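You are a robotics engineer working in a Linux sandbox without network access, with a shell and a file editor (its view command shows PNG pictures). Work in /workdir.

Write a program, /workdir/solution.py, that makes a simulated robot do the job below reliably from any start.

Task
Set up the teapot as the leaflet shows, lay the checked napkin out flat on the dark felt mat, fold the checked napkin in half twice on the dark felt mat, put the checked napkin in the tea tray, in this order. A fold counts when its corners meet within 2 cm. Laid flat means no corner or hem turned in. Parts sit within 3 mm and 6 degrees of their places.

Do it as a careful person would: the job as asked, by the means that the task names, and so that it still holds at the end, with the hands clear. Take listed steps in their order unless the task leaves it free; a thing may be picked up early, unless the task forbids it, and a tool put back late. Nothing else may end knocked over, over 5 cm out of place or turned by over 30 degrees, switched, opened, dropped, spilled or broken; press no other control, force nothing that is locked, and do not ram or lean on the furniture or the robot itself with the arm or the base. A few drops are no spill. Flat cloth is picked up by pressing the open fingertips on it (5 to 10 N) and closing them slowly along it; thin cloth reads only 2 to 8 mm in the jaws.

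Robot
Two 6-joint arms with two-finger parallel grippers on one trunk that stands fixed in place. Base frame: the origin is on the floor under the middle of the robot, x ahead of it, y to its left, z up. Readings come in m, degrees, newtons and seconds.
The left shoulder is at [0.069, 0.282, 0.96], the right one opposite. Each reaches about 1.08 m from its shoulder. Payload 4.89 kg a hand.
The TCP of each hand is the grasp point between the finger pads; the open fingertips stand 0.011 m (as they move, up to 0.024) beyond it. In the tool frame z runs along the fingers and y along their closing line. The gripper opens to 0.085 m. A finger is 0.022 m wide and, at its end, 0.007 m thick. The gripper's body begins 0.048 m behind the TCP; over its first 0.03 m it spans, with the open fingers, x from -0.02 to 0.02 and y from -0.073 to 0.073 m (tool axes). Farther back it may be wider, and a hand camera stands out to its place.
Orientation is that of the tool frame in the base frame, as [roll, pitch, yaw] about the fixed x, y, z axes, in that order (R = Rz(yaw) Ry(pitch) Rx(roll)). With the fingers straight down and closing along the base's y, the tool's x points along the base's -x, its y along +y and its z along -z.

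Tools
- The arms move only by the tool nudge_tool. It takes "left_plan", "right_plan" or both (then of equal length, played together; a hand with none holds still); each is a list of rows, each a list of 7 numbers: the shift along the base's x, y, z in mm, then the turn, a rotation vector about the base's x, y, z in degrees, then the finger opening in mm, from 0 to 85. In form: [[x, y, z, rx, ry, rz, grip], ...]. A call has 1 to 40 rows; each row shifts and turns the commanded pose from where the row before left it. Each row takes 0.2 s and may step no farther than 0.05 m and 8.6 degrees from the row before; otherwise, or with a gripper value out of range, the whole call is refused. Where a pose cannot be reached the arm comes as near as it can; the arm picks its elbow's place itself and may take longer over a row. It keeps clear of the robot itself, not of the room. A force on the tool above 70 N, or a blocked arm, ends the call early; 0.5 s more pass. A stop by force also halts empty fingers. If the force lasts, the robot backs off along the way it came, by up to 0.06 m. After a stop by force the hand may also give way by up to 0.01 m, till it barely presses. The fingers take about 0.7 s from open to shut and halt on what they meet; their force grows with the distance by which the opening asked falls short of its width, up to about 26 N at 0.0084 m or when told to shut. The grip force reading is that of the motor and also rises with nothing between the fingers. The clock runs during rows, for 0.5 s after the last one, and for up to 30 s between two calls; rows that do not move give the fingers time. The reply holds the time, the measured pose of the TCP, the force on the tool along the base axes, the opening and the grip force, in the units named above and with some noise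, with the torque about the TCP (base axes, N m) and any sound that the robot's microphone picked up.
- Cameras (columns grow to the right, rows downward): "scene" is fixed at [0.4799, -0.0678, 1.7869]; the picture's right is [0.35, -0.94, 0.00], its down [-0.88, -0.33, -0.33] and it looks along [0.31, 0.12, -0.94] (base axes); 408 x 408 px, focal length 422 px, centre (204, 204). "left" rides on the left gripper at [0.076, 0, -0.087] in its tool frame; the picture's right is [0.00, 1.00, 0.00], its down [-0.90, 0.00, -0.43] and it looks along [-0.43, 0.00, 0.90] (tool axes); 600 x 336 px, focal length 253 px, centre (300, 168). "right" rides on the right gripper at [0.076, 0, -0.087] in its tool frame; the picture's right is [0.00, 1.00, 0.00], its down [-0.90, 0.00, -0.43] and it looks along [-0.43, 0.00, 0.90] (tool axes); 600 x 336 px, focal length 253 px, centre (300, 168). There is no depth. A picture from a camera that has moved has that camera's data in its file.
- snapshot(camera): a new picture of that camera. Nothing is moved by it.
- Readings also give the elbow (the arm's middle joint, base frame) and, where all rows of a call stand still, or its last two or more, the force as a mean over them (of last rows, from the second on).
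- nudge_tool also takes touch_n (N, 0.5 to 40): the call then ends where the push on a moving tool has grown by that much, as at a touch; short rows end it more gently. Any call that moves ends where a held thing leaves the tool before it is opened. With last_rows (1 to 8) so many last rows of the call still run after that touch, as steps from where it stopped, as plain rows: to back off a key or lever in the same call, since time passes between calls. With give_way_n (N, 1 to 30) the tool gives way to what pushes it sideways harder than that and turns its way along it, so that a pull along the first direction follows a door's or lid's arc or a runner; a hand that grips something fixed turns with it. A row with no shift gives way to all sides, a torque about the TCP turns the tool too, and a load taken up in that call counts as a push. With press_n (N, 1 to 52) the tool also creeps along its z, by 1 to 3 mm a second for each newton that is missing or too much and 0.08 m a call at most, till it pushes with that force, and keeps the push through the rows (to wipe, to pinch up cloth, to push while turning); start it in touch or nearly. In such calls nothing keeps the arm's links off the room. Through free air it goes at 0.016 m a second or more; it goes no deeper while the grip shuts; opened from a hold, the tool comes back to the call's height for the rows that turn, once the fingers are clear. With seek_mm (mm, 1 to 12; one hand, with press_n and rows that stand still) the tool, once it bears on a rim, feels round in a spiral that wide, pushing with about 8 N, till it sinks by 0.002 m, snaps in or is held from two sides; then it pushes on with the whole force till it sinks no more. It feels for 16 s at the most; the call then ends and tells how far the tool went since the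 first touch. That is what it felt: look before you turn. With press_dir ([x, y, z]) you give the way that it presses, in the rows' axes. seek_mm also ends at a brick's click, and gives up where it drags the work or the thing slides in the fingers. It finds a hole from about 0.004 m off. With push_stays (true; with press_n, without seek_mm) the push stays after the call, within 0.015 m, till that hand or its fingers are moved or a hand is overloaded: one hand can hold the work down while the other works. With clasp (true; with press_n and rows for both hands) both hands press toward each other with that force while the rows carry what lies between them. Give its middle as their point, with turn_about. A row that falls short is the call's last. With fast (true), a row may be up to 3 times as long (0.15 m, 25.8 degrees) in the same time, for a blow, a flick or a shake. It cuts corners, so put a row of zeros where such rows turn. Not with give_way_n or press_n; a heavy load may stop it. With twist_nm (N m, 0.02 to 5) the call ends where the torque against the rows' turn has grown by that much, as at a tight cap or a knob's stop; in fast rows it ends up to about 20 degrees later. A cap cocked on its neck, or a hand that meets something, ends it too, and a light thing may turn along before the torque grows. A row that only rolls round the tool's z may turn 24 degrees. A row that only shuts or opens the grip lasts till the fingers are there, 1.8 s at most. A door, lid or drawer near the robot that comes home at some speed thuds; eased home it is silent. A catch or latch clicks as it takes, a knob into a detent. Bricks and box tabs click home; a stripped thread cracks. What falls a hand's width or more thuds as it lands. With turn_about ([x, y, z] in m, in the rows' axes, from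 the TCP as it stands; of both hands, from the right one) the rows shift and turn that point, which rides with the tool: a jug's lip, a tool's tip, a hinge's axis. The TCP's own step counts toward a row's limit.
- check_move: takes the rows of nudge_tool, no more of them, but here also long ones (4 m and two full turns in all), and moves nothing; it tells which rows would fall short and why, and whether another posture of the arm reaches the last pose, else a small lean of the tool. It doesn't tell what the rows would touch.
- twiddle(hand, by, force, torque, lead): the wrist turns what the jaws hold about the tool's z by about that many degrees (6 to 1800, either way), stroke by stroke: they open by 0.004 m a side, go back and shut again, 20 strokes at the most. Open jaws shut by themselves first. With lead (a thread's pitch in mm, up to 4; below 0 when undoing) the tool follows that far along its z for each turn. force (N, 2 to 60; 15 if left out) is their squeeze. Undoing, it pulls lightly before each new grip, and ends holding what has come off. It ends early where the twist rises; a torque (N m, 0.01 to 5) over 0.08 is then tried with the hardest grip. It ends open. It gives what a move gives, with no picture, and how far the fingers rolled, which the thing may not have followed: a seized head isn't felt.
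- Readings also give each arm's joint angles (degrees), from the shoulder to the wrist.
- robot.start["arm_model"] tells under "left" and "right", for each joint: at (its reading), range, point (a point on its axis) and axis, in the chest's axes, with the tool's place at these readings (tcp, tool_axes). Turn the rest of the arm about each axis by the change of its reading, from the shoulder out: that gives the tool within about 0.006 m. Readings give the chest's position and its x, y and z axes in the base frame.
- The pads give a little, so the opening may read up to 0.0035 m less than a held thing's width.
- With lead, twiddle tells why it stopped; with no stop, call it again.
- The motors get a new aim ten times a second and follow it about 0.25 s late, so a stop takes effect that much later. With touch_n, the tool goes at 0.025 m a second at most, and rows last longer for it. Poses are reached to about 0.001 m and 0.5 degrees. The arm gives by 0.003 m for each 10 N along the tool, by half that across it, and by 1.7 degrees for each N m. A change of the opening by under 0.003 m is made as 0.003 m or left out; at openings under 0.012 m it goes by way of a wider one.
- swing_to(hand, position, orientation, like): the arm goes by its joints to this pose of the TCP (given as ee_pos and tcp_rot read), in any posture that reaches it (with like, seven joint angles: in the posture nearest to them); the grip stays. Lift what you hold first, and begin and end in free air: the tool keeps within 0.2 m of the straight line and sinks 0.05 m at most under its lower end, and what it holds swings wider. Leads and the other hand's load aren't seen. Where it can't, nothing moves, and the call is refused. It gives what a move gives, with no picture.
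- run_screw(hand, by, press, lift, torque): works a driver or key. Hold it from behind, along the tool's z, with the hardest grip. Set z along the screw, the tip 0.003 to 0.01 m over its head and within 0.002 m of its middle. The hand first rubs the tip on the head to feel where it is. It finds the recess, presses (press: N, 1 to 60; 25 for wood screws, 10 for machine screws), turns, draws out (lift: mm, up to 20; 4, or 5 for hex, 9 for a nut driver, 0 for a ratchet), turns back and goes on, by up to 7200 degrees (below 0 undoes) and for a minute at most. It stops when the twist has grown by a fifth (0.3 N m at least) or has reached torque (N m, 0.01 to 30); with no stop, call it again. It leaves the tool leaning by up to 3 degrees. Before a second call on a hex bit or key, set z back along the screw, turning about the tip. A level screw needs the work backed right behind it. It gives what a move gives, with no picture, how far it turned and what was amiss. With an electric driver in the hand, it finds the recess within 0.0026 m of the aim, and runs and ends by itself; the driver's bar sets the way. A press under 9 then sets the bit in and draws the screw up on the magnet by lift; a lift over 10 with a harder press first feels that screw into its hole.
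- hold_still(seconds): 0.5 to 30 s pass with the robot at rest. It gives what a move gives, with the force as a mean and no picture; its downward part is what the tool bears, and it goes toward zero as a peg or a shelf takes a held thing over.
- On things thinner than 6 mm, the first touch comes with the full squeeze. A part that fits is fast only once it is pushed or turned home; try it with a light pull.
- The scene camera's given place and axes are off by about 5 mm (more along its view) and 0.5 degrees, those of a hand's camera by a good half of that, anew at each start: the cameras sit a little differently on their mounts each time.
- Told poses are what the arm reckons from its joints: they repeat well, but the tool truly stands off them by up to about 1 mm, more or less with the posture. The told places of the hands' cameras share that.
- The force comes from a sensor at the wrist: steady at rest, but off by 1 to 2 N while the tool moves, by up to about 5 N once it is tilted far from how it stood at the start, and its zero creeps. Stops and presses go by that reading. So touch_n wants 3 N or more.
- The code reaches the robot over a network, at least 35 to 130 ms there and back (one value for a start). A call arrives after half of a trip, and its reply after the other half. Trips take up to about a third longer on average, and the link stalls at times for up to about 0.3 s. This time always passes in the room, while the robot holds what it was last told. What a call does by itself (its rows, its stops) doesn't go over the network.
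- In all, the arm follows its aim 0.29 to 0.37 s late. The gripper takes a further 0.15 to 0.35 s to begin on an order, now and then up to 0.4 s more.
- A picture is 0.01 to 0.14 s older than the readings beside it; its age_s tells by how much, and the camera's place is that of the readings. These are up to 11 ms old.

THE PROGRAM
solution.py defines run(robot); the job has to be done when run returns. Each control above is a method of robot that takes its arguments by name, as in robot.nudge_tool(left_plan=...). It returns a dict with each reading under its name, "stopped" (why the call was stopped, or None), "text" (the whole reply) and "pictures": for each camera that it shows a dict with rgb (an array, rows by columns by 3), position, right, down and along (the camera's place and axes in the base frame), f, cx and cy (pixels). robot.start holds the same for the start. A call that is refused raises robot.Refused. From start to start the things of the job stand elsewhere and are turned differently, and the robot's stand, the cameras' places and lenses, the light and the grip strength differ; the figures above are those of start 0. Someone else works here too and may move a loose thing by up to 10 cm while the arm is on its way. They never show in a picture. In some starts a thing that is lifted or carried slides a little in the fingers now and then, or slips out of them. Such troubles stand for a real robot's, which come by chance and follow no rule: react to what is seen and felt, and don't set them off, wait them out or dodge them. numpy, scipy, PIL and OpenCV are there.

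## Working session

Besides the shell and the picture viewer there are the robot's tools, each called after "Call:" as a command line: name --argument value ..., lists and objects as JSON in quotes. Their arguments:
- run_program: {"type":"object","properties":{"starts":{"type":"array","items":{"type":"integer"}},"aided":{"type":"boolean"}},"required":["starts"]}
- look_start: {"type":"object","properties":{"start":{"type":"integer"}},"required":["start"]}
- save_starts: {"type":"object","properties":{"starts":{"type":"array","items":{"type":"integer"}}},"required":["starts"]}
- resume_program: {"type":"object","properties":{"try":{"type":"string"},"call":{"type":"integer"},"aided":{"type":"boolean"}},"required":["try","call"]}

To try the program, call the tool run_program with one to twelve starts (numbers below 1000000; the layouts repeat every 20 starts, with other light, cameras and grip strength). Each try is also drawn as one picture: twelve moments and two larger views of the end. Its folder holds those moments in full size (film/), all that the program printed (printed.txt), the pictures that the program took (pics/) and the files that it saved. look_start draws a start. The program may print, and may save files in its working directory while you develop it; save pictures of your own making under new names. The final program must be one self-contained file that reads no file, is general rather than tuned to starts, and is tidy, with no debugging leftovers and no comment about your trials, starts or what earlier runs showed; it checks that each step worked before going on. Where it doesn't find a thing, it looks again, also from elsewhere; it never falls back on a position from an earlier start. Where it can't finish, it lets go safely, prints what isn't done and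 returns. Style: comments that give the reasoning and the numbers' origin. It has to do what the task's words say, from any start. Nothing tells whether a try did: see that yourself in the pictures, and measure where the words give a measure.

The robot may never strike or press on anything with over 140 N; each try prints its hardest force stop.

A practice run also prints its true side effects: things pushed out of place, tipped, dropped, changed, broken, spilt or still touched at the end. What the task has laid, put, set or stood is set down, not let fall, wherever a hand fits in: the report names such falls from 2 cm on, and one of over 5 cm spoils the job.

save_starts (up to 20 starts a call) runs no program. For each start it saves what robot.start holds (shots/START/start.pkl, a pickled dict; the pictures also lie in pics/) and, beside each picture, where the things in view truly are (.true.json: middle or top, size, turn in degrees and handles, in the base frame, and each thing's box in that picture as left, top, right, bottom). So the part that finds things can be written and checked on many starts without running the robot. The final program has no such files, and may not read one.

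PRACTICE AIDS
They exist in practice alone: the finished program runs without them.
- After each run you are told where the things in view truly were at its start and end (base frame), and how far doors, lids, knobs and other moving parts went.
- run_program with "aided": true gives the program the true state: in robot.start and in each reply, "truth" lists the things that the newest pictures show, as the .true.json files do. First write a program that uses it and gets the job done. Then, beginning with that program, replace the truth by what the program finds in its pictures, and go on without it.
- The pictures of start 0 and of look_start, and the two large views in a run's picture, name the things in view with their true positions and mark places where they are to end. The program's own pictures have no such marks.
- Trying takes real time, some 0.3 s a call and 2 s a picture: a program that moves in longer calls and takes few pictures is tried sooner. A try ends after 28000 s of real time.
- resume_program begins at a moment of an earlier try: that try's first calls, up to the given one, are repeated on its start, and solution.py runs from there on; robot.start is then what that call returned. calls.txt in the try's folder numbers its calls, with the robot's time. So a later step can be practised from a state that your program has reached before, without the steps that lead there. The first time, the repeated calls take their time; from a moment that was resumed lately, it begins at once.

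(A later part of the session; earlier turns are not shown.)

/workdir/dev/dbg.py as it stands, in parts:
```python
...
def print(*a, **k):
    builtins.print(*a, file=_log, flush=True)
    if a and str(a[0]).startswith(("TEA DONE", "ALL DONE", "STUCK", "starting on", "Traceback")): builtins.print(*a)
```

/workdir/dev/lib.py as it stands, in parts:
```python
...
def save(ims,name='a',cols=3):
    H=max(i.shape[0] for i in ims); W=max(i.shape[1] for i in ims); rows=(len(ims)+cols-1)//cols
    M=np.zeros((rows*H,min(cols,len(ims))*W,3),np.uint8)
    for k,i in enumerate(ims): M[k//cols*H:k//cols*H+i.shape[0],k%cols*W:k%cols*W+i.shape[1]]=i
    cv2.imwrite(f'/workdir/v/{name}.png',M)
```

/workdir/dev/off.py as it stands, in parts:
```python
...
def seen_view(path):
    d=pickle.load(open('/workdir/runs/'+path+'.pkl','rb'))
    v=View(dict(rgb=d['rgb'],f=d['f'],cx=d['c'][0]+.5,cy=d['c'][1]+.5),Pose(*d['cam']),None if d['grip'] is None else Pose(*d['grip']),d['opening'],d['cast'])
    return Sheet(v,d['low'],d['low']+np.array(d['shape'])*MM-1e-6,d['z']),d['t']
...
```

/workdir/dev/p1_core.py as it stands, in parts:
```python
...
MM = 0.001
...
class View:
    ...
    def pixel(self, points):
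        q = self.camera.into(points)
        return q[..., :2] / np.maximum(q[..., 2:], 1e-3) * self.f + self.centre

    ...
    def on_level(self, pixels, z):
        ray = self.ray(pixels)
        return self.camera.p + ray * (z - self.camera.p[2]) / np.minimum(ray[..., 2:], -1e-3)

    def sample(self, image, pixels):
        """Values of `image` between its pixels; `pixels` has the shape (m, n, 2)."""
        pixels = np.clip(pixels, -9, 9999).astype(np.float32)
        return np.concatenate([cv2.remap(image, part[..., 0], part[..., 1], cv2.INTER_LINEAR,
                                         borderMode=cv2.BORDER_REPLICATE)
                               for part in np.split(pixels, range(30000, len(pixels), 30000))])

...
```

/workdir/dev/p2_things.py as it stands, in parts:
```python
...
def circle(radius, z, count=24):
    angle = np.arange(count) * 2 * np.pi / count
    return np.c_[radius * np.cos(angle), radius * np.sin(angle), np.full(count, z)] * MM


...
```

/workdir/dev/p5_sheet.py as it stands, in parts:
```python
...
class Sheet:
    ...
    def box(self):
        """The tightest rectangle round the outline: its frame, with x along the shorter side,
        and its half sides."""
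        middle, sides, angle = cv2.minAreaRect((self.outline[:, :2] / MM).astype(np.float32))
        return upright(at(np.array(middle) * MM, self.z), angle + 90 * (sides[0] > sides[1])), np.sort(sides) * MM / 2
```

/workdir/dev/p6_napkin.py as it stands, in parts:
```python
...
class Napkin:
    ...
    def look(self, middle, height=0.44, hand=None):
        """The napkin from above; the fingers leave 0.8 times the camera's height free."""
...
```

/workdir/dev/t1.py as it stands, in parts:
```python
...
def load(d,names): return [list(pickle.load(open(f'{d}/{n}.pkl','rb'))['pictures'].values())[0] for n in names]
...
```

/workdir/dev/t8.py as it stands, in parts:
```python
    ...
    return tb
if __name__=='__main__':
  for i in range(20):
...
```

```bash
cd /workdir/dev; cat p4_tea.py
```

```text
# ---------------------------------------------------------------- setting up the teapot

class Step:
    """One panel of the leaflet. Lengths in mm.

    on, seat: what the part goes on and how far above that its foot ends; entry: how far above
    the seat it first meets an edge; width: what the jaws read on it; tips: how far above its
    foot the lowest corner of the fingertips goes; lean: the most that the tool may lean at the
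    seat; turns: the turns against the warmer that are right, if it is not round.
    """

    def __init__(self, on, seat, entry, width, tips, lean, turns=None):
        self.on, self.seat, self.entry, self.width = on, seat * MM, entry * MM, width
        self.tips, self.lean, self.turns = tips * MM, lean, turns


STEPS = {GLASS: Step(WARMER, seat=6, entry=3, width=46.8, tips=4.5, lean=20),
         TEALIGHT: Step(GLASS, seat=3, entry=10, width=38, tips=8, lean=20),
         CROSS: Step(WARMER, seat=35.5, entry=8.5, width=4, tips=3, lean=25, turns=(0, 90, 180, 270)),
         POT: Step(WARMER, seat=49.5, entry=0.5, width=6.5, tips=70.5, lean=15, turns=(-90,)),
         INFUSER: Step(POT, seat=25.5, entry=50.5, width=55, tips=49.5, lean=25),
         LID: Step(INFUSER, seat=53, entry=7, width=17, tips=16.5, lean=25)}
PLAY = 16.0        # the jaws open this much wider than the part, mm
LOOK = 55 * MM     # a picture from this far back shows the whole part clear of the fingers
CARRY = 10 * MM    # how high things are carried where the way is free


class Grasp:
    """A way to take a part: the tool's pose in the part's frame."""

    def __init__(self, thing, pose, yaw, lean, side=0):
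        step = STEPS[thing]
        self.thing, self.yaw, self.lean, self.side = thing, yaw, lean, side
        point = (step.tips + 11 * MM * abs(np.sin(np.radians(lean))) * (thing is not POT)) * UP
        if thing is CROSS:  # by one arm, clear of the two that cross it
            point = point - 22 * MM * toward(yaw) * (-1 if lean < 0 else 1)
        if thing is POT:  # the belly is wider than the jaws, so by the rim, one finger inside
            point = point + 26.3 * MM * side * toward(yaw + 90)
        level = upright(pose.p, pose.yaw)
        self.tool = level.inverse() @ tips_at(pose.p + point, step.width, yaw, lean)

    def at(self, pose):
        return upright(pose.p, pose.yaw) @ self.tool

    def again(self, pose, planned):
        """The same grasp on the part as it was measured from close by."""
        turn = wrap(pose.yaw - planned.yaw, 90) if self.thing is CROSS else 0
        return Grasp(self.thing, pose, self.yaw + turn, self.lean, self.side)


def backed(pose, distance=LOOK):
    return pose.moved(-distance * pose.R[:, 2])


def about(pose):
    """The pose and those near it where a part may have caught on an edge."""
    return [pose.moved(shift) for shift in shifts_within(4.5, 4.5, 9, step=1.5) if shift[2] > -4 * MM]


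def outline_points(thing):
    """Points round a thing's foot, for carrying it clear of others."""
    return np.concatenate([circle(r / MM, 0, 12 if r > 15 * MM else 4) + (x, y, 0) for x, y, r, _ in thing.posts])


class TeaSet:
    """Builds the set up in the leaflet's order. Only the right arm reaches the warmer."""

    def __init__(self, table):
        self.table, self.rig, self.place = table, table.rig, table.place
        self.seated = [WARMER]

    def set_up(self):
        self.measure_warmer()
        for thing in PARTS:
            for _ in range(10):  # a part takes one move, or up to three with relays; the rest are second tries
                if self.move(*self.approach(thing)):
                    self.seated.append(thing)
                    break
            else:
                raise Stuck(f"the {thing.name} is not in its place")
        self.table.park()

    def overlook(self, point, aside=0):
        """The right hand's picture of what lies under `point`, from the robot's side."""
        hand = self.rig.right
        yaw = heading(point - hand.base) + aside
        hand.set_grip(OPEN)
        self.table.travel(hand, reachable(hand, (backed(tips_at(point - 0.02 * toward(yaw), OPEN, yaw, lean), 0.04)
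                                                 for lean in (10, 15, 20, 25))))
        return hand.view()

    def measure_warmer(self):
        if WARMER not in self.place:
            raise Stuck("the warmer is not to be seen")
        rough = self.place[WARMER]
        for aside in (0, 25, -25):
            view = self.overlook(rough.p + 0.05 * UP, aside)
            found = self.table.measure(WARMER, view, rough.p, 0.03)
            if found:
                # The notches, found by trying them all round, say how the cross and the spout lie.
                points, tangents = segments(WARMER.bars, 3)
                turns = [upright(found.p, yaw) for yaw in np.arange(-45, 45, 1.0)]
                scores = [view.edge_strength(*view.normals(turn.out(points)[None], tangents @ turn.R.T), 0.7).mean()
                          for turn in turns]
                self.place[WARMER] = WARMER.fit(view, turns[int(np.argmax(scores))], (2, 2, 2, 0, 0, 1), reaches=(2, 1.5, 1.5))[0]
                note("warmer", self.place[WARMER].p, self.place[WARMER].yaw, np.sort(scores)[[-1, -8]])
                return
        raise Stuck("the warmer is not to be made out")

    def seat(self, thing, turn=0.0):
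        step = STEPS[thing]
        return upright(self.place[step.on].p + step.seat * UP, self.place[WARMER].yaw + turn)

    def sits(self, thing, pose):
        """Within 2 mm and 4 degrees, which leaves 1 mm and 2 degrees for the error of measuring.
        Heights are measured less well, but a part that has caught on an edge stands 3 mm higher or more."""
        seat, turns = self.seat(thing), STEPS[thing].turns
        askew = min(abs(wrap(pose.yaw - seat.yaw - turn)) for turn in turns) if turns else 0
        note("sits", thing.name, (pose.p - seat.p) / MM, askew, pose.tilt)
        return apart(pose.p, seat.p) < 2 * MM and -4 * MM < pose.p[2] - seat.p[2] < 2.5 * MM and max(askew, pose.tilt) < 4

    # -- planning

    def grasps(self, thing, hand, without=None):
        """The grasps that this hand reaches with room to spare, the best first."""
        pose = self.place[thing]
        step, azimuth = STEPS[thing], heading(pose.p - hand.base)
        yaws = wrap(pose.yaw + np.arange(0, 360, 90)) if thing is CROSS else wrap(azimuth + np.arange(-150, 151, 15))
        points = gripper_points(step.width + PLAY)
        skip = [thing, without] + [other for other in self.seated if other is not WARMER or thing not in (GLASS, TEALIGHT)]
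        posts, ground = self.table.posts(skip), self.table.ground(pose.p, hand)
        found = []
        for yaw, lean, side in itertools.product(yaws, range(0, 41, 5), (1, -1) if thing is POT else (0,)):
            # Leaning only serves the reach, so it is always away from the robot.
            lean *= 1 if abs(wrap(yaw - azimuth)) <= 90 else -1
            grasp = Grasp(thing, pose, yaw, lean, side)
            goal = grasp.at(pose)
            if hand.reaches(goal, goal.raised(0.02), backed(goal)) and abs(lean) <= (30 if thing is POT else 40):
                room = min(self.table.clearance(tool_pose.out(points), posts) for tool_pose in (goal, backed(goal, LOOK / 2)))
                if room > 3 * MM and goal.out(points[-27:])[:, 2].min() > ground + 10 * MM:
                    found.append((abs(lean) / 10 + abs(wrap(yaw - azimuth)) / 60 + 3 * ramp(room, 20 * MM, 0), grasp))
        return [grasp for _, grasp in sorted(found, key=lambda pair: pair[0])]

    def way_in(self, grasp):
        """The part's pose in its seat with which the right arm gets it there in this grasp, or None."""
        hand, thing = self.rig.right, grasp.thing
        step = STEPS[thing]
        if abs(grasp.lean) > step.lean:
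            return None
        turns = step.turns
        if turns is None:
            ahead = heading(self.seat(thing).p - hand.base) - yaw_and_swing(grasp.tool)[0] - self.place[WARMER].yaw
            turns = [ahead] if grasp.lean >= 0 else [ahead + 150, ahead - 150]
        for turn in turns:
            goal = grasp.at(self.seat(thing, turn))
            if hand.reaches(goal, goal.raised(step.entry + 0.01), goal.raised(0.035), spare=8 * MM):
                return self.seat(thing, turn)
        return None

    def relay(self, thing, wanted):
        """(hand, grasp, place): the shortest move of a part to a free place on the mat that `wanted` likes."""
        pose, posts, points = self.place[thing], self.table.posts([thing]), gripper_points(STEPS[thing].width + PLAY)
        options = [(hand, grasp) for hand in self.rig.hands for grasp in self.grasps(thing, hand)[:4]]
        steps = np.arange(-0.12, 0.121, 0.02)
        spots = [self.place[MAT].out((x, y, 0)) for x in steps for y in steps]
        for spot in sorted(spots, key=lambda spot: apart(spot, pose.p)) if options else ():
            for turn in (0, 45, -45) if thing is POT else (0,):
                goal = upright(spot, pose.yaw + turn)
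                if self.table.clearance(goal.out(outline_points(thing)), posts) < 20 * MM or not wanted(goal):
                    continue
                for hand, grasp in sorted(options, key=lambda option: abs(option[1].lean)):
                    goal = upright(at(spot, self.table.level[hand]), goal.yaw)
                    held = grasp.at(goal)
                    if hand.reaches(held, backed(held)) and self.table.clearance(held.out(points), posts) > 10 * MM:
                        return hand, grasp, goal
        return None

    def plan(self, thing):
        """The next move for this part: into its seat, else nearer, else a neighbour out of the way."""
        pose, right = self.place[thing], self.rig.right
        for grasp in self.grasps(thing, right):
            seat = self.way_in(grasp)
            if seat:
                return right, grasp, seat
        move = self.relay(thing, lambda goal: apart(goal.p, right.base) < 0.87 and apart(goal.p, pose.p) > 0.03)
        others = [other for other in PARTS if other is not thing and other in self.place and other not in self.seated]
        for other in sorted(others, key=lambda other: apart(self.place[other].p, pose.p))[:2]:
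            if move:
                break
            points = gripper_points(STEPS[thing].width + PLAY)
            needs = [grasp.at(pose).out(points) for hand in self.rig.hands for grasp in self.grasps(thing, hand, other)[:6]]
            move = self.relay(other, lambda goal: any(self.table.clearance(need, other.posts_at(goal)) > 15 * MM
                                                      for need in needs))
        if not move:
            raise Stuck(f"no hand gets at the {thing.name}")
        return move

    # -- doing

    def find_loose(self):
        """Finds the parts that are still to go in anew: someone may have moved them."""
        self.table.park()
        view = self.table.scene()
        for thing in PARTS:
            if thing not in self.seated and not self.on_warmer(thing) and not self.table.spot(thing, view):
                self.place.pop(thing, None)

    def on_warmer(self, thing):
        return thing in self.place and apart(self.place[thing].p, self.place[WARMER].p) < 0.04

    def approach(self, thing):
        """Plans the next move and brings the hand to where it sees the part lie as planned."""
        for attempt in range(8):
            if not self.on_warmer(thing) and (attempt == 0 or thing not in self.place):
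                self.find_loose()
            if thing not in self.place:
                self.table.search(thing)
            hand, grasp, goal = self.plan(thing)
            part, planned = grasp.thing, self.place[grasp.thing]
            self.table.park(*(other for other in self.rig.hands if other is not hand))
            hand.set_grip(STEPS[part].width + PLAY)
            self.table.travel(hand, backed(grasp.at(planned)))
            view = hand.view()
            if self.on_warmer(part):
                pose = self.table.refit(part, view, about(planned))
            else:
                pose = self.table.measure(part, view, planned.p, 0.025, self.table.ground(planned.p, hand))
            if pose is None:
                del self.place[part]
                self.place.pop(thing, None)
                continue
            self.place[part] = pose
            turn = wrap(pose.yaw - planned.yaw, 90 if part is CROSS else 360) * part.turns
            if apart(pose.p, planned.p) < 10 * MM and abs(turn) < 10:
                return hand, grasp.again(pose, planned), goal
        raise Stuck(f"the {thing.name} is not to be found")

    def holds(self, hand, thing):
        """The pads give by up to 3.5 mm; empty jaws go on to 9 mm under the width, or shut."""
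        width = STEPS[thing].width
        return max(width - 5, 1.5) < hand.opening < width + 4

    def let_go(self, hand, thing):
        hand.set_grip(STEPS[thing].width + 12)
        hand.go(backed(hand.pose, 0.02), speed=0.05)
        hand.go(backed(hand.pose, LOOK - 0.02), speed=0.1, rest=1)

    def in_hand(self, view, thing, held):
        """The part's pose in the tool frame; it shifts as the jaws close, and may slide or swing later.
        The jaws hide so much of the cross that it looks the same swung by 20 degrees. The pot
        hangs by one side of its rim, so it can also sag sideways."""
        swings = (0,) if thing is CROSS else (0, -5, 5, -10, 10, -15, 15, -20, 20)
        sags = (0, -3, 3, -6, 6, -9, 9) if thing is POT else (0,)
        grip = Pose((0, 0, tip_reach(view.opening) - 4 * MM))
        pose = self.table.refit(thing, view, [view.gripper @ grip @ Pose(shift, turned((sag, swing, 0))) @ grip.inverse() @ held
                                              for sag in sags for swing in swings for shift in shifts_within(9, 0, 9, step=1.5)])
        return held if pose is None else view.gripper.inverse() @ pose

    def follow(self, view, thing, pose):
        """The warmer and the pot stand loose. Measures the upper one anew, past the part that is
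        held at `pose`, and lets what sits on it shift along."""
        base = POT if POT in self.seated else WARMER
        old, spread = self.place[base], (2, 2, 0, 0, 0, 2 * (CROSS not in self.seated))  # the cross hides the notches
        others = [(other, self.place[other]) for other in self.seated if other is not base] + [(thing, pose)]
        poses = [upright(old.p + shift, old.yaw + turn * spread[5])
                 for turn in (0, -2, 2, -4, 4) for shift in shifts_within(15, 15, 0, step=1.5)]
        new, share = base.seek(view, poses, spread, others)
        if share < 0.55:
            for far, _ in base.candidates(view, old.p - 0.12, old.p + 0.12, old.p[2], 1):
                new, share = base.seek(view, [near.moved(far.p - old.p) for near in poses], spread, others)
        note("follow", base.name, (new.p - old.p) / MM, new.yaw - old.yaw, share)
        if share > 0.55 and (apart(new.p, old.p) > 0.8 * MM or abs(wrap(new.yaw - old.yaw)) > 0.6):  # else it is noise
            for other in self.seated[self.seated.index(base):]:
                self.place[other] = new @ upright(old.p, old.yaw).inverse() @ self.place[other]

    def move(self, hand, grasp, goal):
        """Takes a part and puts it at `goal`. Tells whether it then sits in its seat."""
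        thing, step = grasp.thing, STEPS[grasp.thing]
        into_seat = apart(goal.p, self.place[WARMER].p) < 0.02
        start = grasp.at(self.place[thing])
        hand.go(backed(start, 0.02), speed=0.1)
        hand.settle(backed(start, 0.02), within=0.5 * MM)
        if not hand.go(start, touch_n=5):
            hand.set_grip(step.width - 9)  # 9 mm short gives the full squeeze
        note("take", thing.name, hand.name, grasp.yaw, grasp.lean, hand.opening, self.rig.reading["stopped"])
        if not self.holds(hand, thing):
            self.let_go(hand, thing)
            return False

        # A steep grip on the pot's rim does not last, so on the mat the pot only skims the felt.
        lift = 3 * MM if thing is POT and not into_seat else CARRY
        hand.go(start.raised(lift), speed=0.04, rest=1)
        held = self.in_hand(hand.view(), thing, grasp.tool.inverse())
        over = grasp.at(goal).raised(lift)
        self.table.travel(hand, over, held.out(outline_points(thing)), skip=[thing], land=not into_seat)
        if self.holds(hand, thing):
            if into_seat:
                held = self.insert(hand, thing, held, goal.yaw - self.place[WARMER].yaw)
            else:
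                hand.go(over.raised(-lift - 3 * MM), speed=0.01, touch_n=4)
        arrived = self.holds(hand, thing)
        last = hand.pose @ held
        self.let_go(hand, thing)
        if arrived and not into_seat:
            self.place[thing] = upright(last.p, last.yaw)
            return False
        pose = self.on_seat(hand, thing, upright(last.p, last.yaw) if arrived else goal) if apart(last.p, goal.p) < 0.03 else None
        if pose is None:
            del self.place[thing]
            return False
        self.place[thing] = pose
        return into_seat and self.sits(thing, pose)

    def on_seat(self, hand, thing, near):
        """Measures a part that has just been let go at about this pose; None if it is not there."""
        if thing is POT:  # end on, as the hand sees it, spout and handle look much alike
            return self.table.measure(thing, self.overlook(near.p + 0.085 * UP), near.p, 0.03)
        view = hand.view()
        return self.table.refit(thing, view, about(near)) or self.table.measure(thing, view, near.p, 0.03)

    def insert(self, hand, thing, held, turn):
        """Lowers the held part into its seat; where it meets an edge it tries a little to each side.
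        Returns the part's pose in the tool frame."""
        step, gaps = STEPS[thing], {}
        for aside in (0, 0), (0, 0), (1.2, 0), (-1.2, 0), (0, 1.2), (0, -1.2), None:
            view = hand.view()
            held = self.in_hand(view, thing, held)
            self.follow(view, thing, view.gripper @ held)
            seat = self.seat(thing, turn).moved(at(aside or min(gaps, key=gaps.get), 0) * MM)
            # A part that has swung in the jaws is held level as far as the arm reaches; its seat does the rest.
            swing = turn_of(hand.pose.R @ held.R @ upright(seat.p, (hand.pose @ held).yaw).R.T)
            goals = [Pose(seat.p, turned(share * swing) @ seat.R) @ held.inverse() for share in (0, 0.25, 0.5, 0.75, 1)]
            goal = max(goals, key=lambda goal: min(hand.slack(goal), hand.slack(goal.raised(step.entry)), 4 * MM))
            above = goal.raised(step.entry + 4 * MM)
            hand.go(above.raised(max(0, hand.pose.p[2] - above.p[2])), above, speed=0.04)
            hand.settle(above)
            hand.go(goal.raised(-3 * MM), speed=0.01, touch_n=4)
            gaps[aside] = hand.pose.p[2] - goal.p[2]
            note("insert", thing.name, "gap", gaps[aside] / MM, "tilt", (hand.pose @ held).tilt, "slack", hand.slack(above))
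            # Heights are known to about 2 mm. The pot has no edge to meet.
            if gaps[aside] < np.clip(step.entry / 2, 2 * MM, 4.3 * MM) or thing is POT or not aside or not self.holds(hand, thing):
                return held
            hand.go(above, speed=0.03, rest=1)
```

```bash
cd /workdir/dev; cat lib.py off.py brief.py f3.py mont.py show.sh log.sh; ls ../runs | tail -40; ls ../runs/072_start37
```

```text
import os
_d=os.path.dirname(os.path.abspath(__file__))
import glob
for _f in sorted(glob.glob(_d+'/p[0-9]_*.py')): exec(compile(open(_f).read(),_f,'exec'))
from tl import *
def mount_of(run,cam):
    fs=sorted(glob.glob(f'/workdir/runs/{run}/pics/*_{cam}.png'))[:3]
    return camera_on_tool([ld(f) for f in fs])[0]
def hview(p,mount,opening=85,cast=(0,0)):
    g=told_pose(p)@CAMERA.inverse()
    return View(p,g@mount,g,opening,cast)
def draw(view,items,sc=3,crop=None,rot=True):
    im=cv2.resize(view.rgb[:,:,::-1],None,fx=sc,fy=sc,interpolation=cv2.INTER_CUBIC)
    allp=[]
    for th,pose in items:
        pts,t=th.edges(pose.into(view.camera.p)); pts=pose.out(pts); pts=pts[view.shows(pts)]
        px=(view.pixel(pts)+.5)*sc-.5; allp.append(px)
        for x,y in px: cv2.circle(im,(int(round(x)),int(round(y))),1,(0,0,255),-1)
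    if crop:
        a=np.concatenate(allp); c=(a.min(0)+a.max(0))/2
        im=cv2.getRectSubPix(im,(crop,crop),tuple(map(float,c)))
    return cv2.rotate(im,cv2.ROTATE_180) if rot else im
def save(ims,name='a',cols=3):
    H=max(i.shape[0] for i in ims); W=max(i.shape[1] for i in ims); rows=(len(ims)+cols-1)//cols
    M=np.zeros((rows*H,min(cols,len(ims))*W,3),np.uint8)
    for k,i in enumerate(ims): M[k//cols*H:k//cols*H+i.shape[0],k%cols*W:k%cols*W+i.shape[1]]=i
    cv2.imwrite(f'/workdir/v/{name}.png',M)
from cv import *
exec(open('/workdir/dev/dbg.py').read())
def seen_view(path):
    d=pickle.load(open('/workdir/runs/'+path+'.pkl','rb'))
    v=View(dict(rgb=d['rgb'],f=d['f'],cx=d['c'][0]+.5,cy=d['c'][1]+.5),Pose(*d['cam']),None if d['grip'] is None else Pose(*d['grip']),d['opening'],d['cast'])
    return Sheet(v,d['low'],d['low']+np.array(d['shape'])*MM-1e-6,d['z']),d['t']
class Fake:
    """kinematic stand-in: records poses"""
    def __init__(s,start): s.start=start; s.r={k:v for k,v in start.items() if k!='pictures'}; s.r['stopped']=None; s.log=[]
    def hold_still(s,**k): return s.r
    def nudge_tool(s,**k):
        n=len(k.get('left_plan',k.get('right_plan')))
        for i in range(n):
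            for h in ('left','right'):
                if h+'_plan' in k:
                    row=k[h+'_plan'][i]
                    assert np.linalg.norm(row[:3])<=50.01 and np.linalg.norm(row[3:6])<=8.61,row
                    s.r[h+'_ee_pos']=np.array(s.r[h+'_ee_pos'])+np.array(row[:3])*MM
                    R=turned(row[3:6])@Rotation.from_euler('xyz',s.r[h+'_tcp_rot'],degrees=True).as_matrix()
                    s.r[h+'_tcp_rot']=Rotation.from_matrix(R).as_euler('xyz',degrees=True)
                    s.r[h+'_grip_width']=max(row[6],2)*MM
            s.log.append([h.pose for h in s.rig.hands]+[[h.opening for h in s.rig.hands]])
        return s.r
def fake(c=-0.03):
    st=S('009_start1'); f=Fake(st['start']); table=load_state(f,'/workdir/runs/009_start1/state.pkl'); f.rig=table.rig
    for t in table.place: table.place[t]=table.place[t].moved((0,c+0.03,0))
    return f,table
def put(f,hand,pose,grip=0):
    f.r[hand.name+'_ee_pos']=pose.p-hand.bias; f.r[hand.name+'_tcp_rot']=Rotation.from_matrix(pose.R).as_euler('xyz',degrees=True); f.r[hand.name+'_grip_width']=max(grip,2)*MM; hand.grip=grip
def report(f,table,label):
    L,R=table.rig.hands; posts=table.posts()
    sl=np.array([[L.slack(a),R.slack(b)] for a,b,_ in f.log])
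    cl=np.array([[table.clearance(p.out(gripper_points(o)),posts) for p,o in zip((a,b),w)] for a,b,w in f.log])
    hh=[np.linalg.norm(a.out(gripper_points(w[0]))[:,None]-b.out(gripper_points(w[1])),axis=2).min() for a,b,w in f.log]
    lo=np.array([[p.out(gripper_points(o)[-81:])[:,2].min()-0.743 for p,o in zip((a,b),w)] for a,b,w in f.log])
    print(label,'slack',sl.min(0),sl.argmin(0),'/',len(sl),'clear',cl.min(0),cl.argmin(0),'hands',round(min(hh),3),'body z',lo.min(0)); f.log.clear()
def snap(*a): pass
def seen(*a): pass
import sys,re,ast,numpy as np,glob
run=sys.argv[1]
for s in sys.argv[2:]:
    out=[];K=None;n=''
    for l in open(f'/workdir/runs/{run}_start{s}/log.txt'):
        l=l.strip()
        m=re.match(r'(\d+)(\w+) t ([\d.]+) .*?K (\[\[.*?\]\])',l)
        if m: n=m[1];K=np.array(ast.literal_eval(m[4]));t=float(m[3]); 
        if m and m[2] in('f2no',): out.append('f2no')
        if l.startswith('flat?'):
            w=l.split(); b=re.findall(r'\[.*?\]',l); out.append(f'[{n}]{w[1]}/{int(float(w[2])*1000)}{"" if w[3]=="True" else "OUT"}b{b[1].replace(" ","")}')
        elif l.startswith('folded?'):
            h=re.findall(r'[\d.]+',l); D=np.linalg.norm(K[:,None]-K,axis=2)
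            d=np.sort(D,1)[:,1].max() if D.max()>150 else D.max()
            out.append(f'F[{n}]{float(h[0])*1000:.0f}x{float(h[1])*1000:.0f}=>{d:.0f}(z{K[:,2].max()-744})')
        elif l.startswith('shut'): out.append('s'+'+'.join(x[0]+y for x,y in re.findall(r"'(\w+)', ([\d.]+)",l)))
        elif l.startswith('tip '): out.append('tip'+l.split()[1])
        elif l.startswith('kite'): out.append('kite'+l.split()[1])
        elif l.startswith(('lost','REACH','STUCK','starting','ALL','TEA')): out.append('<'+l[:60].replace('starting on the napkin again','AGAIN')+'>')
    print(s,':',' '.join(out))
import re,ast,glob,sys,numpy as np
# final corner offsets after fold 2, in the mat's frame; corners named by (half: lower/upper at fold 2, layer: low/top at fold 1)
np.set_printoptions(suppress=True,precision=0,linewidth=200)
rows=[]
for f in sorted(sum([glob.glob(f'/workdir/runs/{r}_*/log.txt') for r in sys.argv[1:]],[])):
    L=open(f).read().split('\n'); st=None
    for i,l in enumerate(L):
        m=re.match(r'(\d+)(\w+) t ([\d.]+) .*?K (\[\[.*?\]\])( tips (\[\[.*?\]\]))?',l)
        if not m: continue
        K=np.array(ast.literal_eval(m[4]),float)
        if m[2]=='close': Kc=K
        if m[2]=='look' and st is None: Kf=K
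        if m[2]=='f2':
            T=np.array(ast.literal_eval(m[6]),float); a=T[0]-T[1]; a[2]=0; a/=np.linalg.norm(a); b=np.array([a[1],-a[0],0])
            o=np.argsort(Kc@b); idx=[]
            for pair in (o[:2],o[2:]):   # near half (ends on top), far half (trails, ends below)
                mv=(Kc-Kf)[pair]@a; top,low=pair[np.argsort(mv)]; idx+= [low,top]
            pre=[(Kc[idx[1]]-Kc[idx[0]]),(Kc[idx[3]]-Kc[idx[2]])]; pre=[(p@b,p@a,p[2]) for p in pre]
            st=1; name=f.split('/')[-2].replace('_start','/')+'#'+m[1]
        elif m[2]=='look' and st:
            st=None
            P=K[idx]; D=np.linalg.norm(P[:,None]-P,axis=2).max()
            if D<30:
                Q=P-P.mean(0); Q[:,2]=P[:,2]-744; rows.append(Q); print(name.ljust(10),'D',round(D),'nearLow nearTop farLow farTop',*Q,' pre',*np.array(pre))
rows=np.array(rows); np.set_printoptions(precision=1); print(rows.mean(0)); print(rows.std(0))
#!/usr/bin/env python3
"""mont.py out.png scale cols [-r] files..."""
import sys, cv2, numpy as np, os
out, sc, cols = sys.argv[1], float(sys.argv[2]), int(sys.argv[3])
fs = sys.argv[4:]; rot = '-r' in fs; fs=[f for f in fs if f!='-r']
ims=[]
for f in fs:
    im=cv2.imread(f)
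    if rot and im.shape[1]==600: im=cv2.rotate(im,cv2.ROTATE_180)
    im=cv2.resize(im,None,fx=sc,fy=sc,interpolation=cv2.INTER_CUBIC if sc>1 else cv2.INTER_AREA)
    cv2.putText(im,os.path.basename(f)[:-4],(5,16),0,0.5,(0,255,255),1)
    ims.append(im)
H=max(i.shape[0] for i in ims); W=max(i.shape[1] for i in ims)
rows=(len(ims)+cols-1)//cols
M=np.zeros((rows*H,cols*W,3),np.uint8)
for k,i in enumerate(ims): M[k//cols*H:k//cols*H+i.shape[0],k%cols*W:k%cols*W+i.shape[1]]=i
cv2.imwrite(out,M)
#!/bin/bash
# show.sh run from to scale cols : montage of numbered pictures
cd /workdir/runs/$1
python /workdir/dev/mont.py /workdir/v/${6:-a}.png ${4:-0.7} ${5:-7} $(ls [0-9]*.png | awk -v a=$2 -v b=$3 '{n=$0+0; if (n>=a && n<=b) print n, $0}' | sort -n | cut -d' ' -f2)
#!/bin/bash
# log.sh run from to : compact log between numbered pictures
awk -v a=$2 -v b=$3 '/^[0-9]+[a-z]/{n=$1+0} n>=a && n<=b' /workdir/runs/$1/log.txt | sed -E 's/np.float64\(([-0-9.]{1,5})[0-9]*\)/\1/g; s/array//g; s/, /,/g; s/ +/ /g' | grep -vE "${4:-^xxx}" | cut -c1-170
068_start0
069_start0
069_start10
069_start11
069_start14
069_start16
069_start17
069_start18
069_start19
069_start3
069_start5
069_start7
069_start8
070_start18
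071_start0
071_start21
071_start22
071_start23
071_start24
071_start26
071_start27
071_start29
071_start32
071_start33
071_start35
071_start8
072_start25
072_start30
072_start31
072_start32
072_start34
072_start36
072_start37
072_start38
072_start39
072_start42
072_start44
072_start49
073_start37
074_start38
01look.pkl
01look.png
02close.pkl
02close.png
03look.pkl
03look.png
04close.pkl
04close.png
05hang.png
06hang.png
07look.pkl
07look.png
08close.pkl
08close.png
09hang.png
10hang.png
11look.pkl
11look.png
12look.pkl
12look.png
13look.pkl
13look.png
14drape.png
15look.pkl
15look.png
16close.pkl
16close.png
17close.pkl
17close.png
18f2.png
19f2.png
20drape.png
21look.pkl
21look.png
22nip.png
23stow.png
24look.pkl
24look.png
calls.txt
film
film.png
log.txt
pics
printed.txt
solution.py
state.pkl
```

```bash
cd /workdir/dev; python brief.py 072 25 30 31 32 34 36 37 38 39 42 44 49; cat > q1.py <<'EOF'
import sys,glob,pickle,numpy as np
from off import *
out=[]
for f in sorted(glob.glob('/workdir/runs/0[67][0-9]_start*/*look.pkl')):
    d=pickle.load(open(f,'rb')); t=d['t']
    if not t or 'own_corners' not in t: continue
    K=np.array(t['own_corners']); D=np.linalg.norm(K[:,None]-K,axis=2).max()
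    if D<0.075:
        p=f[len('/workdir/runs/'):-4]
        sh,_=seen_view(p)
        if sh.found and 0.18<sh.share<0.36:
            fr,h=sh.box(); out.append((p,round(D*1000),np.round(h*2000),round(sh.share,3), round(K[:,2].mean()*1000)))
for o in out: print(*o)
pickle.dump([o[0] for o in out],open('quarters.pkl','wb'))
EOF
python q1.py
```

```text
25 : <TEA DONE 389.6> sl1.6 kite0.339 sr2.0 tip0.231 sl1.6 <lost stopped in row 3 (left hand): the held thing left the t> <AGAIN: the napkin slipped> sl8.2 kite0.19 <AGAIN: what was taken for a corner wa> sl3.1 kite0.218 <AGAIN: what was taken for a corner wa> sl2.0 kite0.312 sr2.0 tip0.247 sl2.0 [25]0.755/32b[3,0,0,0] [26]0.952/10b[4,0,0,1] [27]0.955/11b[3,0,0,1] [28]0.96/9b[4,0,0,1] [29]0.957/12b[4,0,0,2] [30]0.963/9b[4,0,0,2] <AGAIN: it does not come out flat> sl0.0 sl2.3 kite0.326 sr1.6 tip0.232 sl2.3 <STUCK TimeUp()>
30 : <TEA DONE 313.3> sl2.0 kite0.355 sr2.0 tip0.243 sl2.0 [11]0.828/33b[1,3,0,0] [12]0.971/8b[0,2,0,0] [13]0.971/8b[0,2,0,0] sl2.0+r2.0 F[16]140x284=>10(z6) sr2.0+l2.5 F[22]144x148=>13(z7) sr2.5 F[25]144x145=>9(z11) <ALL DONE 675.8>
31 : <TEA DONE 341.9> sl2.5 kite0.301 sr1.9 tip0.224 sl1.5 sl1.9 [12]0.584/41b[0,4,4,13] <AGAIN: it does not come out flat> sl1.9 kite0.313 sr1.9 tip0.228 sl1.9 [24]0.787/21b[3,2,0,0] [25]0.961/7OUTb[1,0,0,0] [26]0.982/5b[1,0,1,2] [27]0.983/6OUTb[1,1,0,1] [28]0.984/5b[2,1,0,2] [29]0.984/6OUTb[1,0,0,3] [30]0.987/5b[2,0,1,3] [31]0.984/5OUTb[1,1,0,4] [32]0.988/4b[2,0,1,5] [33]0.987/5b[1,1,1,3] sl1.9+r2.5 F[36]142x280=>6(z4) sr1.9+l2.5 F[42]141x149=>16(z5) sr1.9 <STUCK TimeUp()>
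32 : <TEA DONE 341.3> sl1.9 kite0.313 sr1.9 tip0.244 sl1.9 [11]0.86/33b[0,0,1,0] [12]0.947/21b[0,0,0,0] [13]0.971/12b[0,1,0,0] [14]0.97/12b[0,0,0,0] sl2.4+r1.9 F[16]142x283=>17(z15) sr2.4+l2.9 F[22]143x144=>33(z9) sr3.1 F[25]142x144=>9(z11) <ALL DONE 703.5>
34 : <TEA DONE 294.9> sl2.5 kite0.343 sr2.5 tip0.235 sl2.5 [11]0.778/30b[0,0,0,0] [12]0.97/6b[0,0,1,0] [13]0.97/6b[0,0,2,3] sl2.1+r2.1 F[16]142x282=>5(z1) sr2.9+l5.5 F[22]142x147=>10(z4) sr11.6 <lost stopped in row 4 (right hand): the held thing left the > <AGAIN: the napkin slipped> sl1.1 sl5.1 <lost stopped in row 4 (left hand): the held thing left the t> <AGAIN: the napkin slipped> sl1.5 sl2.1 kite0.116 <AGAIN: what was taken for a corner wa> sl7.6 kite0.254 <AGAIN: what was taken for a corner wa> sl2.1 kite0.208 <AGAIN: what was taken for a corner wa> sl2.1 kite0.24 <AGAIN: what was taken for a corner wa> sl1.5 sl1.5 sl11.6 kite0.279 <STUCK TimeUp()>
36 : <TEA DONE 345.4> sl1.6 kite0.337 sr10.3 tip0.212 sl1.6 [11]0.694/12b[3,1,6,0] [12]0.886/44b[3,0,8,3] [13]0.987/4b[2,0,1,1] [14]0.989/4b[2,1,1,0] sl2.1+r2.1 F[16]141x282=>6(z8) sr1.6+l2.8 F[22]143x155=>16(z6) sr3.7 F[25]144x150=>12(z8) <ALL DONE 727.0>
37 : <TEA DONE 390.4> sl2.0 kite0.32 sr2.4 tip0.244 sl2.4 [11]0.861/31b[0,2,0,0] [12]0.973/7b[0,0,1,0] [13]0.972/6b[0,0,4,0] sl2.0+r2.0 F[15]142x279=>4(z4) sr2.0+l3.1 F[21]143x150=>11(z8) sr4.1 F[24]139x145=>22(z9) <ALL DONE 756.4>
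38 : <TEA DONE 319.4> sl2.9 kite0.292 sr2.3 tip0.202 sl2.0 [11]0.594/48b[0,7,5,0] [12]0.801/16b[0,0,1,0] <AGAIN: it does not come out flat> sl1.7 kite0.346 sr2.0 tip0.24 sl1.7 [24]0.824/31b[1,3,0,0] [25]0.966/8b[0,3,0,0] [26]0.973/10OUTb[0,3,0,0] [27]0.973/11b[0,2,0,0] [28]0.978/11OUTb[0,3,0,0] [29]0.972/13b[0,2,0,0] [30]0.977/11OUTb[0,3,0,0] [31]0.978/11b[0,3,0,0] [32]0.979/11b[0,3,0,0] sl2.0+r2.0 F[34]140x283=>15(z13) sr1.7+l4.1 F[40]145x154=>18(z12) sr0.0 F[42]143x154=>19(z12) sr1.7 F[45]152x160=>58(z17) <AGAIN: the corners do not meet> sr3.2 <AGAIN: no corner was to be had as it > <STUCK TimeUp()>
39 : <TEA DONE 348.4> sl2.0 kite0.329 sr2.0 tip0.238 sl2.0 [11]0.833/28b[2,4,0,0] [12]0.966/7b[0,4,1,0] [13]0.968/9b[0,4,0,0] sl2.4+r2.0 F[15]140x282=>15(z11) sr1.6+l2.7 F[21]142x152=>14(z9) sr4.0 F[24]144x147=>12(z11) <ALL DONE 706.5>
42 : <TEA DONE 339.5> sl2.0 kite0.334 sr2.0 tip0.221 sl5.1 sl6.2 sl2.0 [13]0.747/35OUTb[0,12,0,0] [14]0.94/4b[0,4,0,0] [15]0.937/6b[0,6,0,1] [16]0.972/5b[0,4,6,0] [17]0.976/3b[0,4,8,0] [18]0.976/5b[0,4,5,0] [19]0.977/5b[0,4,4,1] sl2.3+r2.0 F[21]140x282=>9(z7) sr1.6+l3.5 F[27]142x147=>14(z11) sr3.9 F[30]143x144=>12(z14) <ALL DONE 841.8>
44 : <TEA DONE 392.2> sl2.3 kite0.332 sr2.0 tip0.238 sl5.2 sl2.0 [12]0.81/25b[0,9,0,0] [13]0.955/9OUTb[0,10,0,0] [14]0.962/7b[0,10,0,0] [15]0.964/8OUTb[0,10,0,0] [16]0.969/6b[0,10,1,0] [17]0.97/7b[0,3,0,0] sl2.0+r2.3 F[20]140x282=>10(z12) sr1.6+l4.0 <lost None [4.0, 0.8]> <AGAIN: the napkin slipped> sl2.0 kite0.208 <AGAIN: what was taken for a corner wa> sl3.2 kite0.183 <AGAIN: what was taken for a corner wa> sl3.2 kite0.208 <AGAIN: what was taken for a corner wa> sl4.4 kite0.222 <AGAIN: what was taken for a corner wa> sl2.0 <STUCK TimeUp()>
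49 : <TEA DONE 305.7> sl2.0 kite0.339 sr2.4 tip0.234 sl2.0 [11]0.794/24b[0,1,0,0] [12]0.965/7b[0,1,0,0] [13]0.965/7b[0,1,0,0] [14]0.972/7b[0,1,0,0] [15]0.972/7b[0,1,0,0] sl2.4+r2.0 F[17]142x282=>6(z4) sr2.0+l3.6 F[23]145x145=>12(z4) sr3.6 F[26]139x145=>15(z9) <ALL DONE 724.4>
064_start1/01look 12 [145. 151.] 0.259 750
064_start1/05look 15 [144. 148.] 0.248 751
065_start0/102look 23 [142. 143.] 0.25 748
065_start0/106look 24 [141. 144.] 0.248 752
065_start10/84look 27 [139. 156.] 0.258 754
065_start10/87look 26 [140. 152.] 0.255 753
065_start10/90look 26 [141. 151.] 0.255 753
065_start10/93look 26 [141. 149.] 0.253 752
065_start10/94look 26 [139. 148.] 0.249 752
065_start13/43look 10 [143. 145.] 0.249 745
065_start13/47look 8 [140. 143.] 0.243 748
065_start15/102look 25 [146. 150.] 0.264 752
065_start15/106look 22 [145. 149.] 0.258 750
065_start2/46look 17 [144. 147.] 0.255 747
065_start2/50look 22 [144. 154.] 0.26 750
065_start4/47look 12 [142. 146.] 0.254 746
065_start4/51look 12 [143. 149.] 0.253 749
069_start10/21look 15 [143. 149.] 0.251 748
069_start10/24look 19 [150. 153.] 0.268 752
069_start11/26look 9 [142. 146.] 0.259 745
069_start11/28look 10 [144. 146.] 0.257 745
069_start14/27look 9 [143. 144.] 0.257 745
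069_start14/30look 6 [141. 144.] 0.25 748
069_start16/33look 23 [143. 145.] 0.256 748
069_start16/36look 11 [144. 145.] 0.249 750
069_start17/24look 11 [142. 149.] 0.251 745
069_start17/27look 12 [146. 148.] 0.254 749
069_start18/30look 33 [143. 153.] 0.268 746
069_start18/32look 33 [143. 157.] 0.27 745
069_start18/34look 33 [143. 159.] 0.271 745
069_start18/35look 33 [143. 157.] 0.266 745
069_start5/21look 21 [144. 146.] 0.249 748
069_start5/24look 25 [141. 146.] 0.247 750
069_start7/29look 43 [144. 149.] 0.257 745
069_start7/32look 28 [145. 160.] 0.266 748
069_start7/33look 28 [143. 159.] 0.258 748
071_start0/24look 10 [147. 150.] 0.264 745
071_start0/27look 14 [144. 150.] 0.257 748
071_start21/44look 14 [143. 148.] 0.258 746
071_start21/46look 14 [143. 149.] 0.26 746
071_start21/48look 16 [142. 149.] 0.257 746
071_start21/50look 21 [142. 149.] 0.254 746
071_start21/52look 21 [142. 149.] 0.254 746
071_start21/53look 21 [141. 149.] 0.249 746
071_start23/23look 15 [144. 146.] 0.257 747
071_start23/25look 15 [144. 148.] 0.258 746
071_start23/27look 20 [144. 146.] 0.256 746
071_start23/29look 21 [144. 145.] 0.255 746
071_start23/31look 49 [158. 161.] 0.267 746
071_start23/32look 49 [159. 160.] 0.265 746
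071_start23/53look 18 [142. 148.] 0.247 747
071_start23/56look 15 [143. 147.] 0.245 750
071_start26/38look 16 [146. 150.] 0.256 747
071_start26/40look 16 [148. 150.] 0.256 746
071_start26/42look 18 [145. 150.] 0.252 746
071_start26/44look 22 [145. 150.] 0.249 746
071_start27/23look 18 [145. 151.] 0.251 747
071_start27/26look 18 [148. 152.] 0.252 750
071_start29/22look 14 [147. 152.] 0.263 746
071_start29/25look 11 [146. 147.] 0.258 749
071_start33/26look 14 [146. 151.] 0.256 746
071_start33/28look 14 [147. 150.] 0.258 747
071_start33/30look 18 [146. 150.] 0.254 746
071_start33/32look 21 [144. 150.] 0.248 746
071_start33/34look 24 [145. 147.] 0.235 745
071_start33/35look 24 [142. 147.] 0.228 745
071_start35/35look 19 [146. 147.] 0.261 746
071_start35/37look 18 [146. 151.] 0.264 746
071_start35/39look 20 [146. 152.] 0.264 746
071_start35/41look 24 [147. 149.] 0.261 746
071_start35/43look 29 [140. 160.] 0.253 747
071_start35/44look 29 [139. 161.] 0.248 747
072_start30/22look 13 [144. 148.] 0.256 746
072_start30/25look 9 [144. 145.] 0.247 750
072_start31/42look 16 [141. 149.] 0.255 747
072_start32/22look 33 [143. 144.] 0.252 746
072_start32/25look 9 [141. 144.] 0.243 749
072_start34/22look 10 [142. 147.] 0.257 746
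072_start34/24look 15 [144. 147.] 0.257 746
072_start34/27look 21 [141. 146.] 0.249 746
072_start36/22look 16 [143. 155.] 0.252 746
072_start36/25look 12 [144. 150.] 0.25 749
072_start37/21look 11 [143. 150.] 0.258 747
072_start37/24look 22 [139. 145.] 0.241 749
072_start38/40look 18 [145. 154.] 0.258 748
072_start38/42look 19 [143. 154.] 0.253 748
072_start38/45look 58 [152. 160.] 0.275 752
072_start38/46look 58 [150. 161.] 0.27 752
072_start39/21look 14 [142. 152.] 0.258 747
072_start39/24look 12 [144. 147.] 0.251 750
072_start42/27look 14 [142. 147.] 0.249 747
072_start42/30look 12 [143. 144.] 0.247 750
072_start49/23look 12 [145. 145.] 0.256 746
072_start49/26look 15 [139. 145.] 0.245 750
```

```bash
cd /workdir/dev; cat > q2.py <<'EOF'
import sys
from off import *
def top(p,half=100,sc=2.0,z=None):
    sh,t=seen_view(p); v=sh.view; c=sh.middle; z=sh.z+0.003
    s=np.arange(-half,half,1/sc)*MM; X,Y=np.meshgrid(-s,-s,indexing='ij')
    im=v.sample(v.rgb,v.pixel(np.dstack([c[0]+X,c[1]+Y,0*X+z])))[:,:,::-1].copy()
    def px(q): return (int((c[1]-q[1]+half*MM)/MM*sc),int((c[0]-q[0]+half*MM)/MM*sc))
    K=np.array(t['own_corners'])
    for k in np.argsort(K[:,2]):
        q=v.on_level(v.pixel(K[k]),z); cv2.circle(im,px(q),3,(255,0,0),-1); cv2.putText(im,'%d'%round(K[k,2]*1000-744),px(q),0,0.4,(255,255,0),1)
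    D=np.linalg.norm(K[:,None]-K,axis=2).max()*1000
    cv2.putText(im,p.replace('_start','/')[:-4]+' D%d'%D,(3,14),0,0.5,(0,255,255),1)
    return im
if __name__=='__main__':
    save([top(p+'look') for p in sys.argv[1:]],'a',4)
EOF
python q2.py 072_start37/21 072_start37/24 072_start49/26 072_start30/25 069_start5/24 069_start10/24 072_start32/22 072_start36/25 072_start38/40 072_start38/45 065_start2/50 065_start15/106
```

```text
(no output)
```

View /workdir/v/a.png

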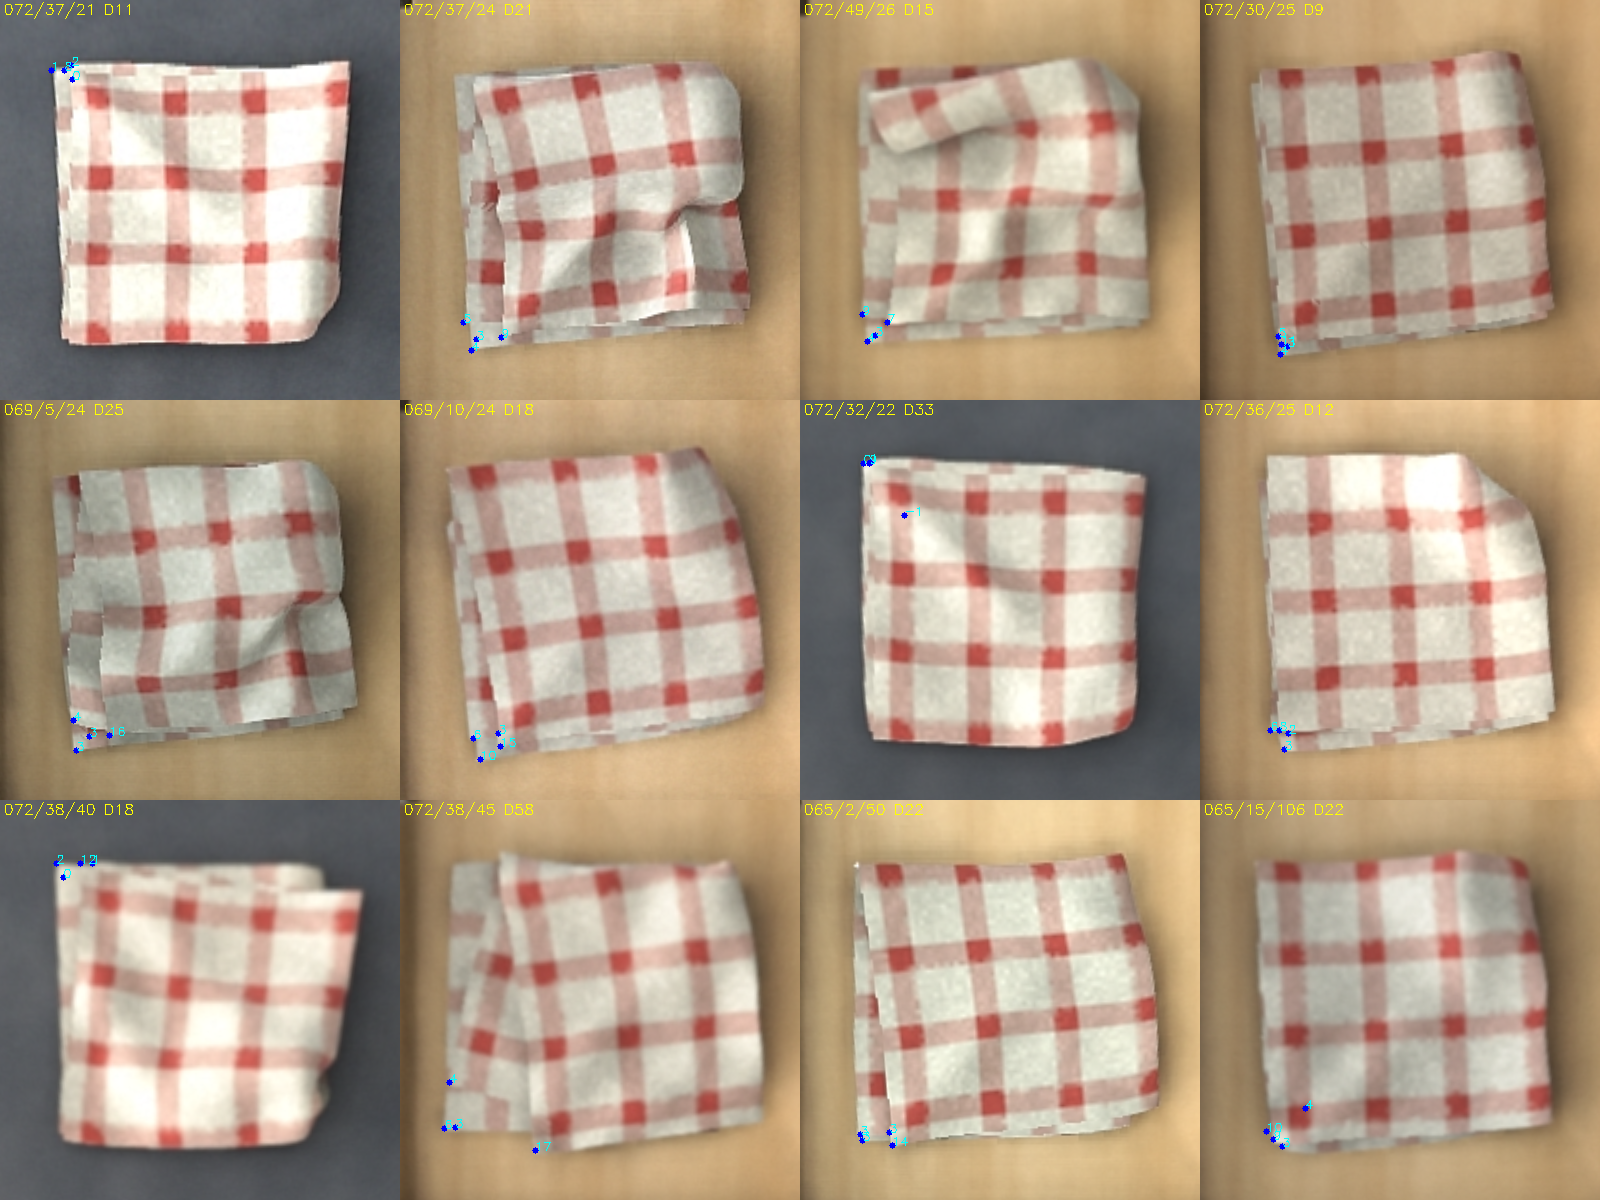

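```bash
cd /workdir/dev; python - <<'EOF'
import pickle
for p in ['072_start37/24','072_start49/26','072_start37/13','072_start37/15']:
    print(pickle.load(open('/workdir/runs/'+p+'look.pkl','rb'))['t'])
EOF
cat ../runs/072_start49/printed.txt; grep -h "open True\|open False" ../runs/072_start*/log.txt | wc -l; for s in 30 31 32 34 36 37 38 39 42 44 49; do grep -B2 "^flat" ../runs/072_start$s/log.txt | grep -o "open [A-Za-z]*" | tr '\n' ' '; echo; done
```

```text
{'name': 'checked napkin', 'centre': [0.775, -0.36, 0.751], 'corners': [[0.716, -0.432, 0.753], [0.831, -0.426, 0.752], [0.841, -0.286, 0.747], [0.702, -0.296, 0.748]], 'top_z': 0.771, 'own_corners': [[0.702, -0.296, 0.748], [0.716, -0.292, 0.749], [0.709, -0.312, 0.753], [0.707, -0.298, 0.747]], 'lies_open': 0.26}
{'name': 'checked napkin', 'centre': [0.77, -0.457, 0.751], 'corners': [[0.713, -0.532, 0.749], [0.822, -0.525, 0.754], [0.839, -0.387, 0.747], [0.7, -0.39, 0.748]], 'top_z': 0.776, 'own_corners': [[0.71, -0.401, 0.751], [0.703, -0.394, 0.747], [0.7, -0.39, 0.748], [0.714, -0.389, 0.753]], 'lies_open': 0.27}
{'name': 'checked napkin', 'centre': [0.824, -0.013, 0.744], 'corners': [[0.957, -0.158, 0.746], [0.971, 0.111, 0.744], [0.698, 0.136, 0.744], [0.678, -0.141, 0.744]], 'top_z': 0.752, 'own_corners': [[0.698, 0.136, 0.744], [0.678, -0.141, 0.744], [0.957, -0.158, 0.746], [0.971, 0.111, 0.744]], 'lies_open': 0.99}
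{'name': 'checked napkin', 'centre': [0.813, -0.003, 0.744], 'corners': [[0.872, -0.146, 0.744], [0.961, -0.04, 0.748], [0.745, 0.134, 0.744], [0.661, 0.025, 0.744]], 'top_z': 0.752, 'own_corners': [[0.745, 0.134, 0.744], [0.96, -0.039, 0.744], [0.961, -0.04, 0.748], [0.745, 0.132, 0.745]], 'lies_open': 0.53}
TEA DONE 305.7
ALL DONE 724.4
0
open  open  open  open  
open  open  open  open  open  open  open  open  open  open  open  open  open  
open  open  open  open  open  
open  open  open  open  
open  open  open  open  open  
open  open  open  open  
open  open  open  open  open  open  open  open  open  open  open  open  open  
open  open  open  open  
open  open  open  open  open  open  open  open  
open  open  open  open  open  open  open  
open  open  open  open  open  open  
```

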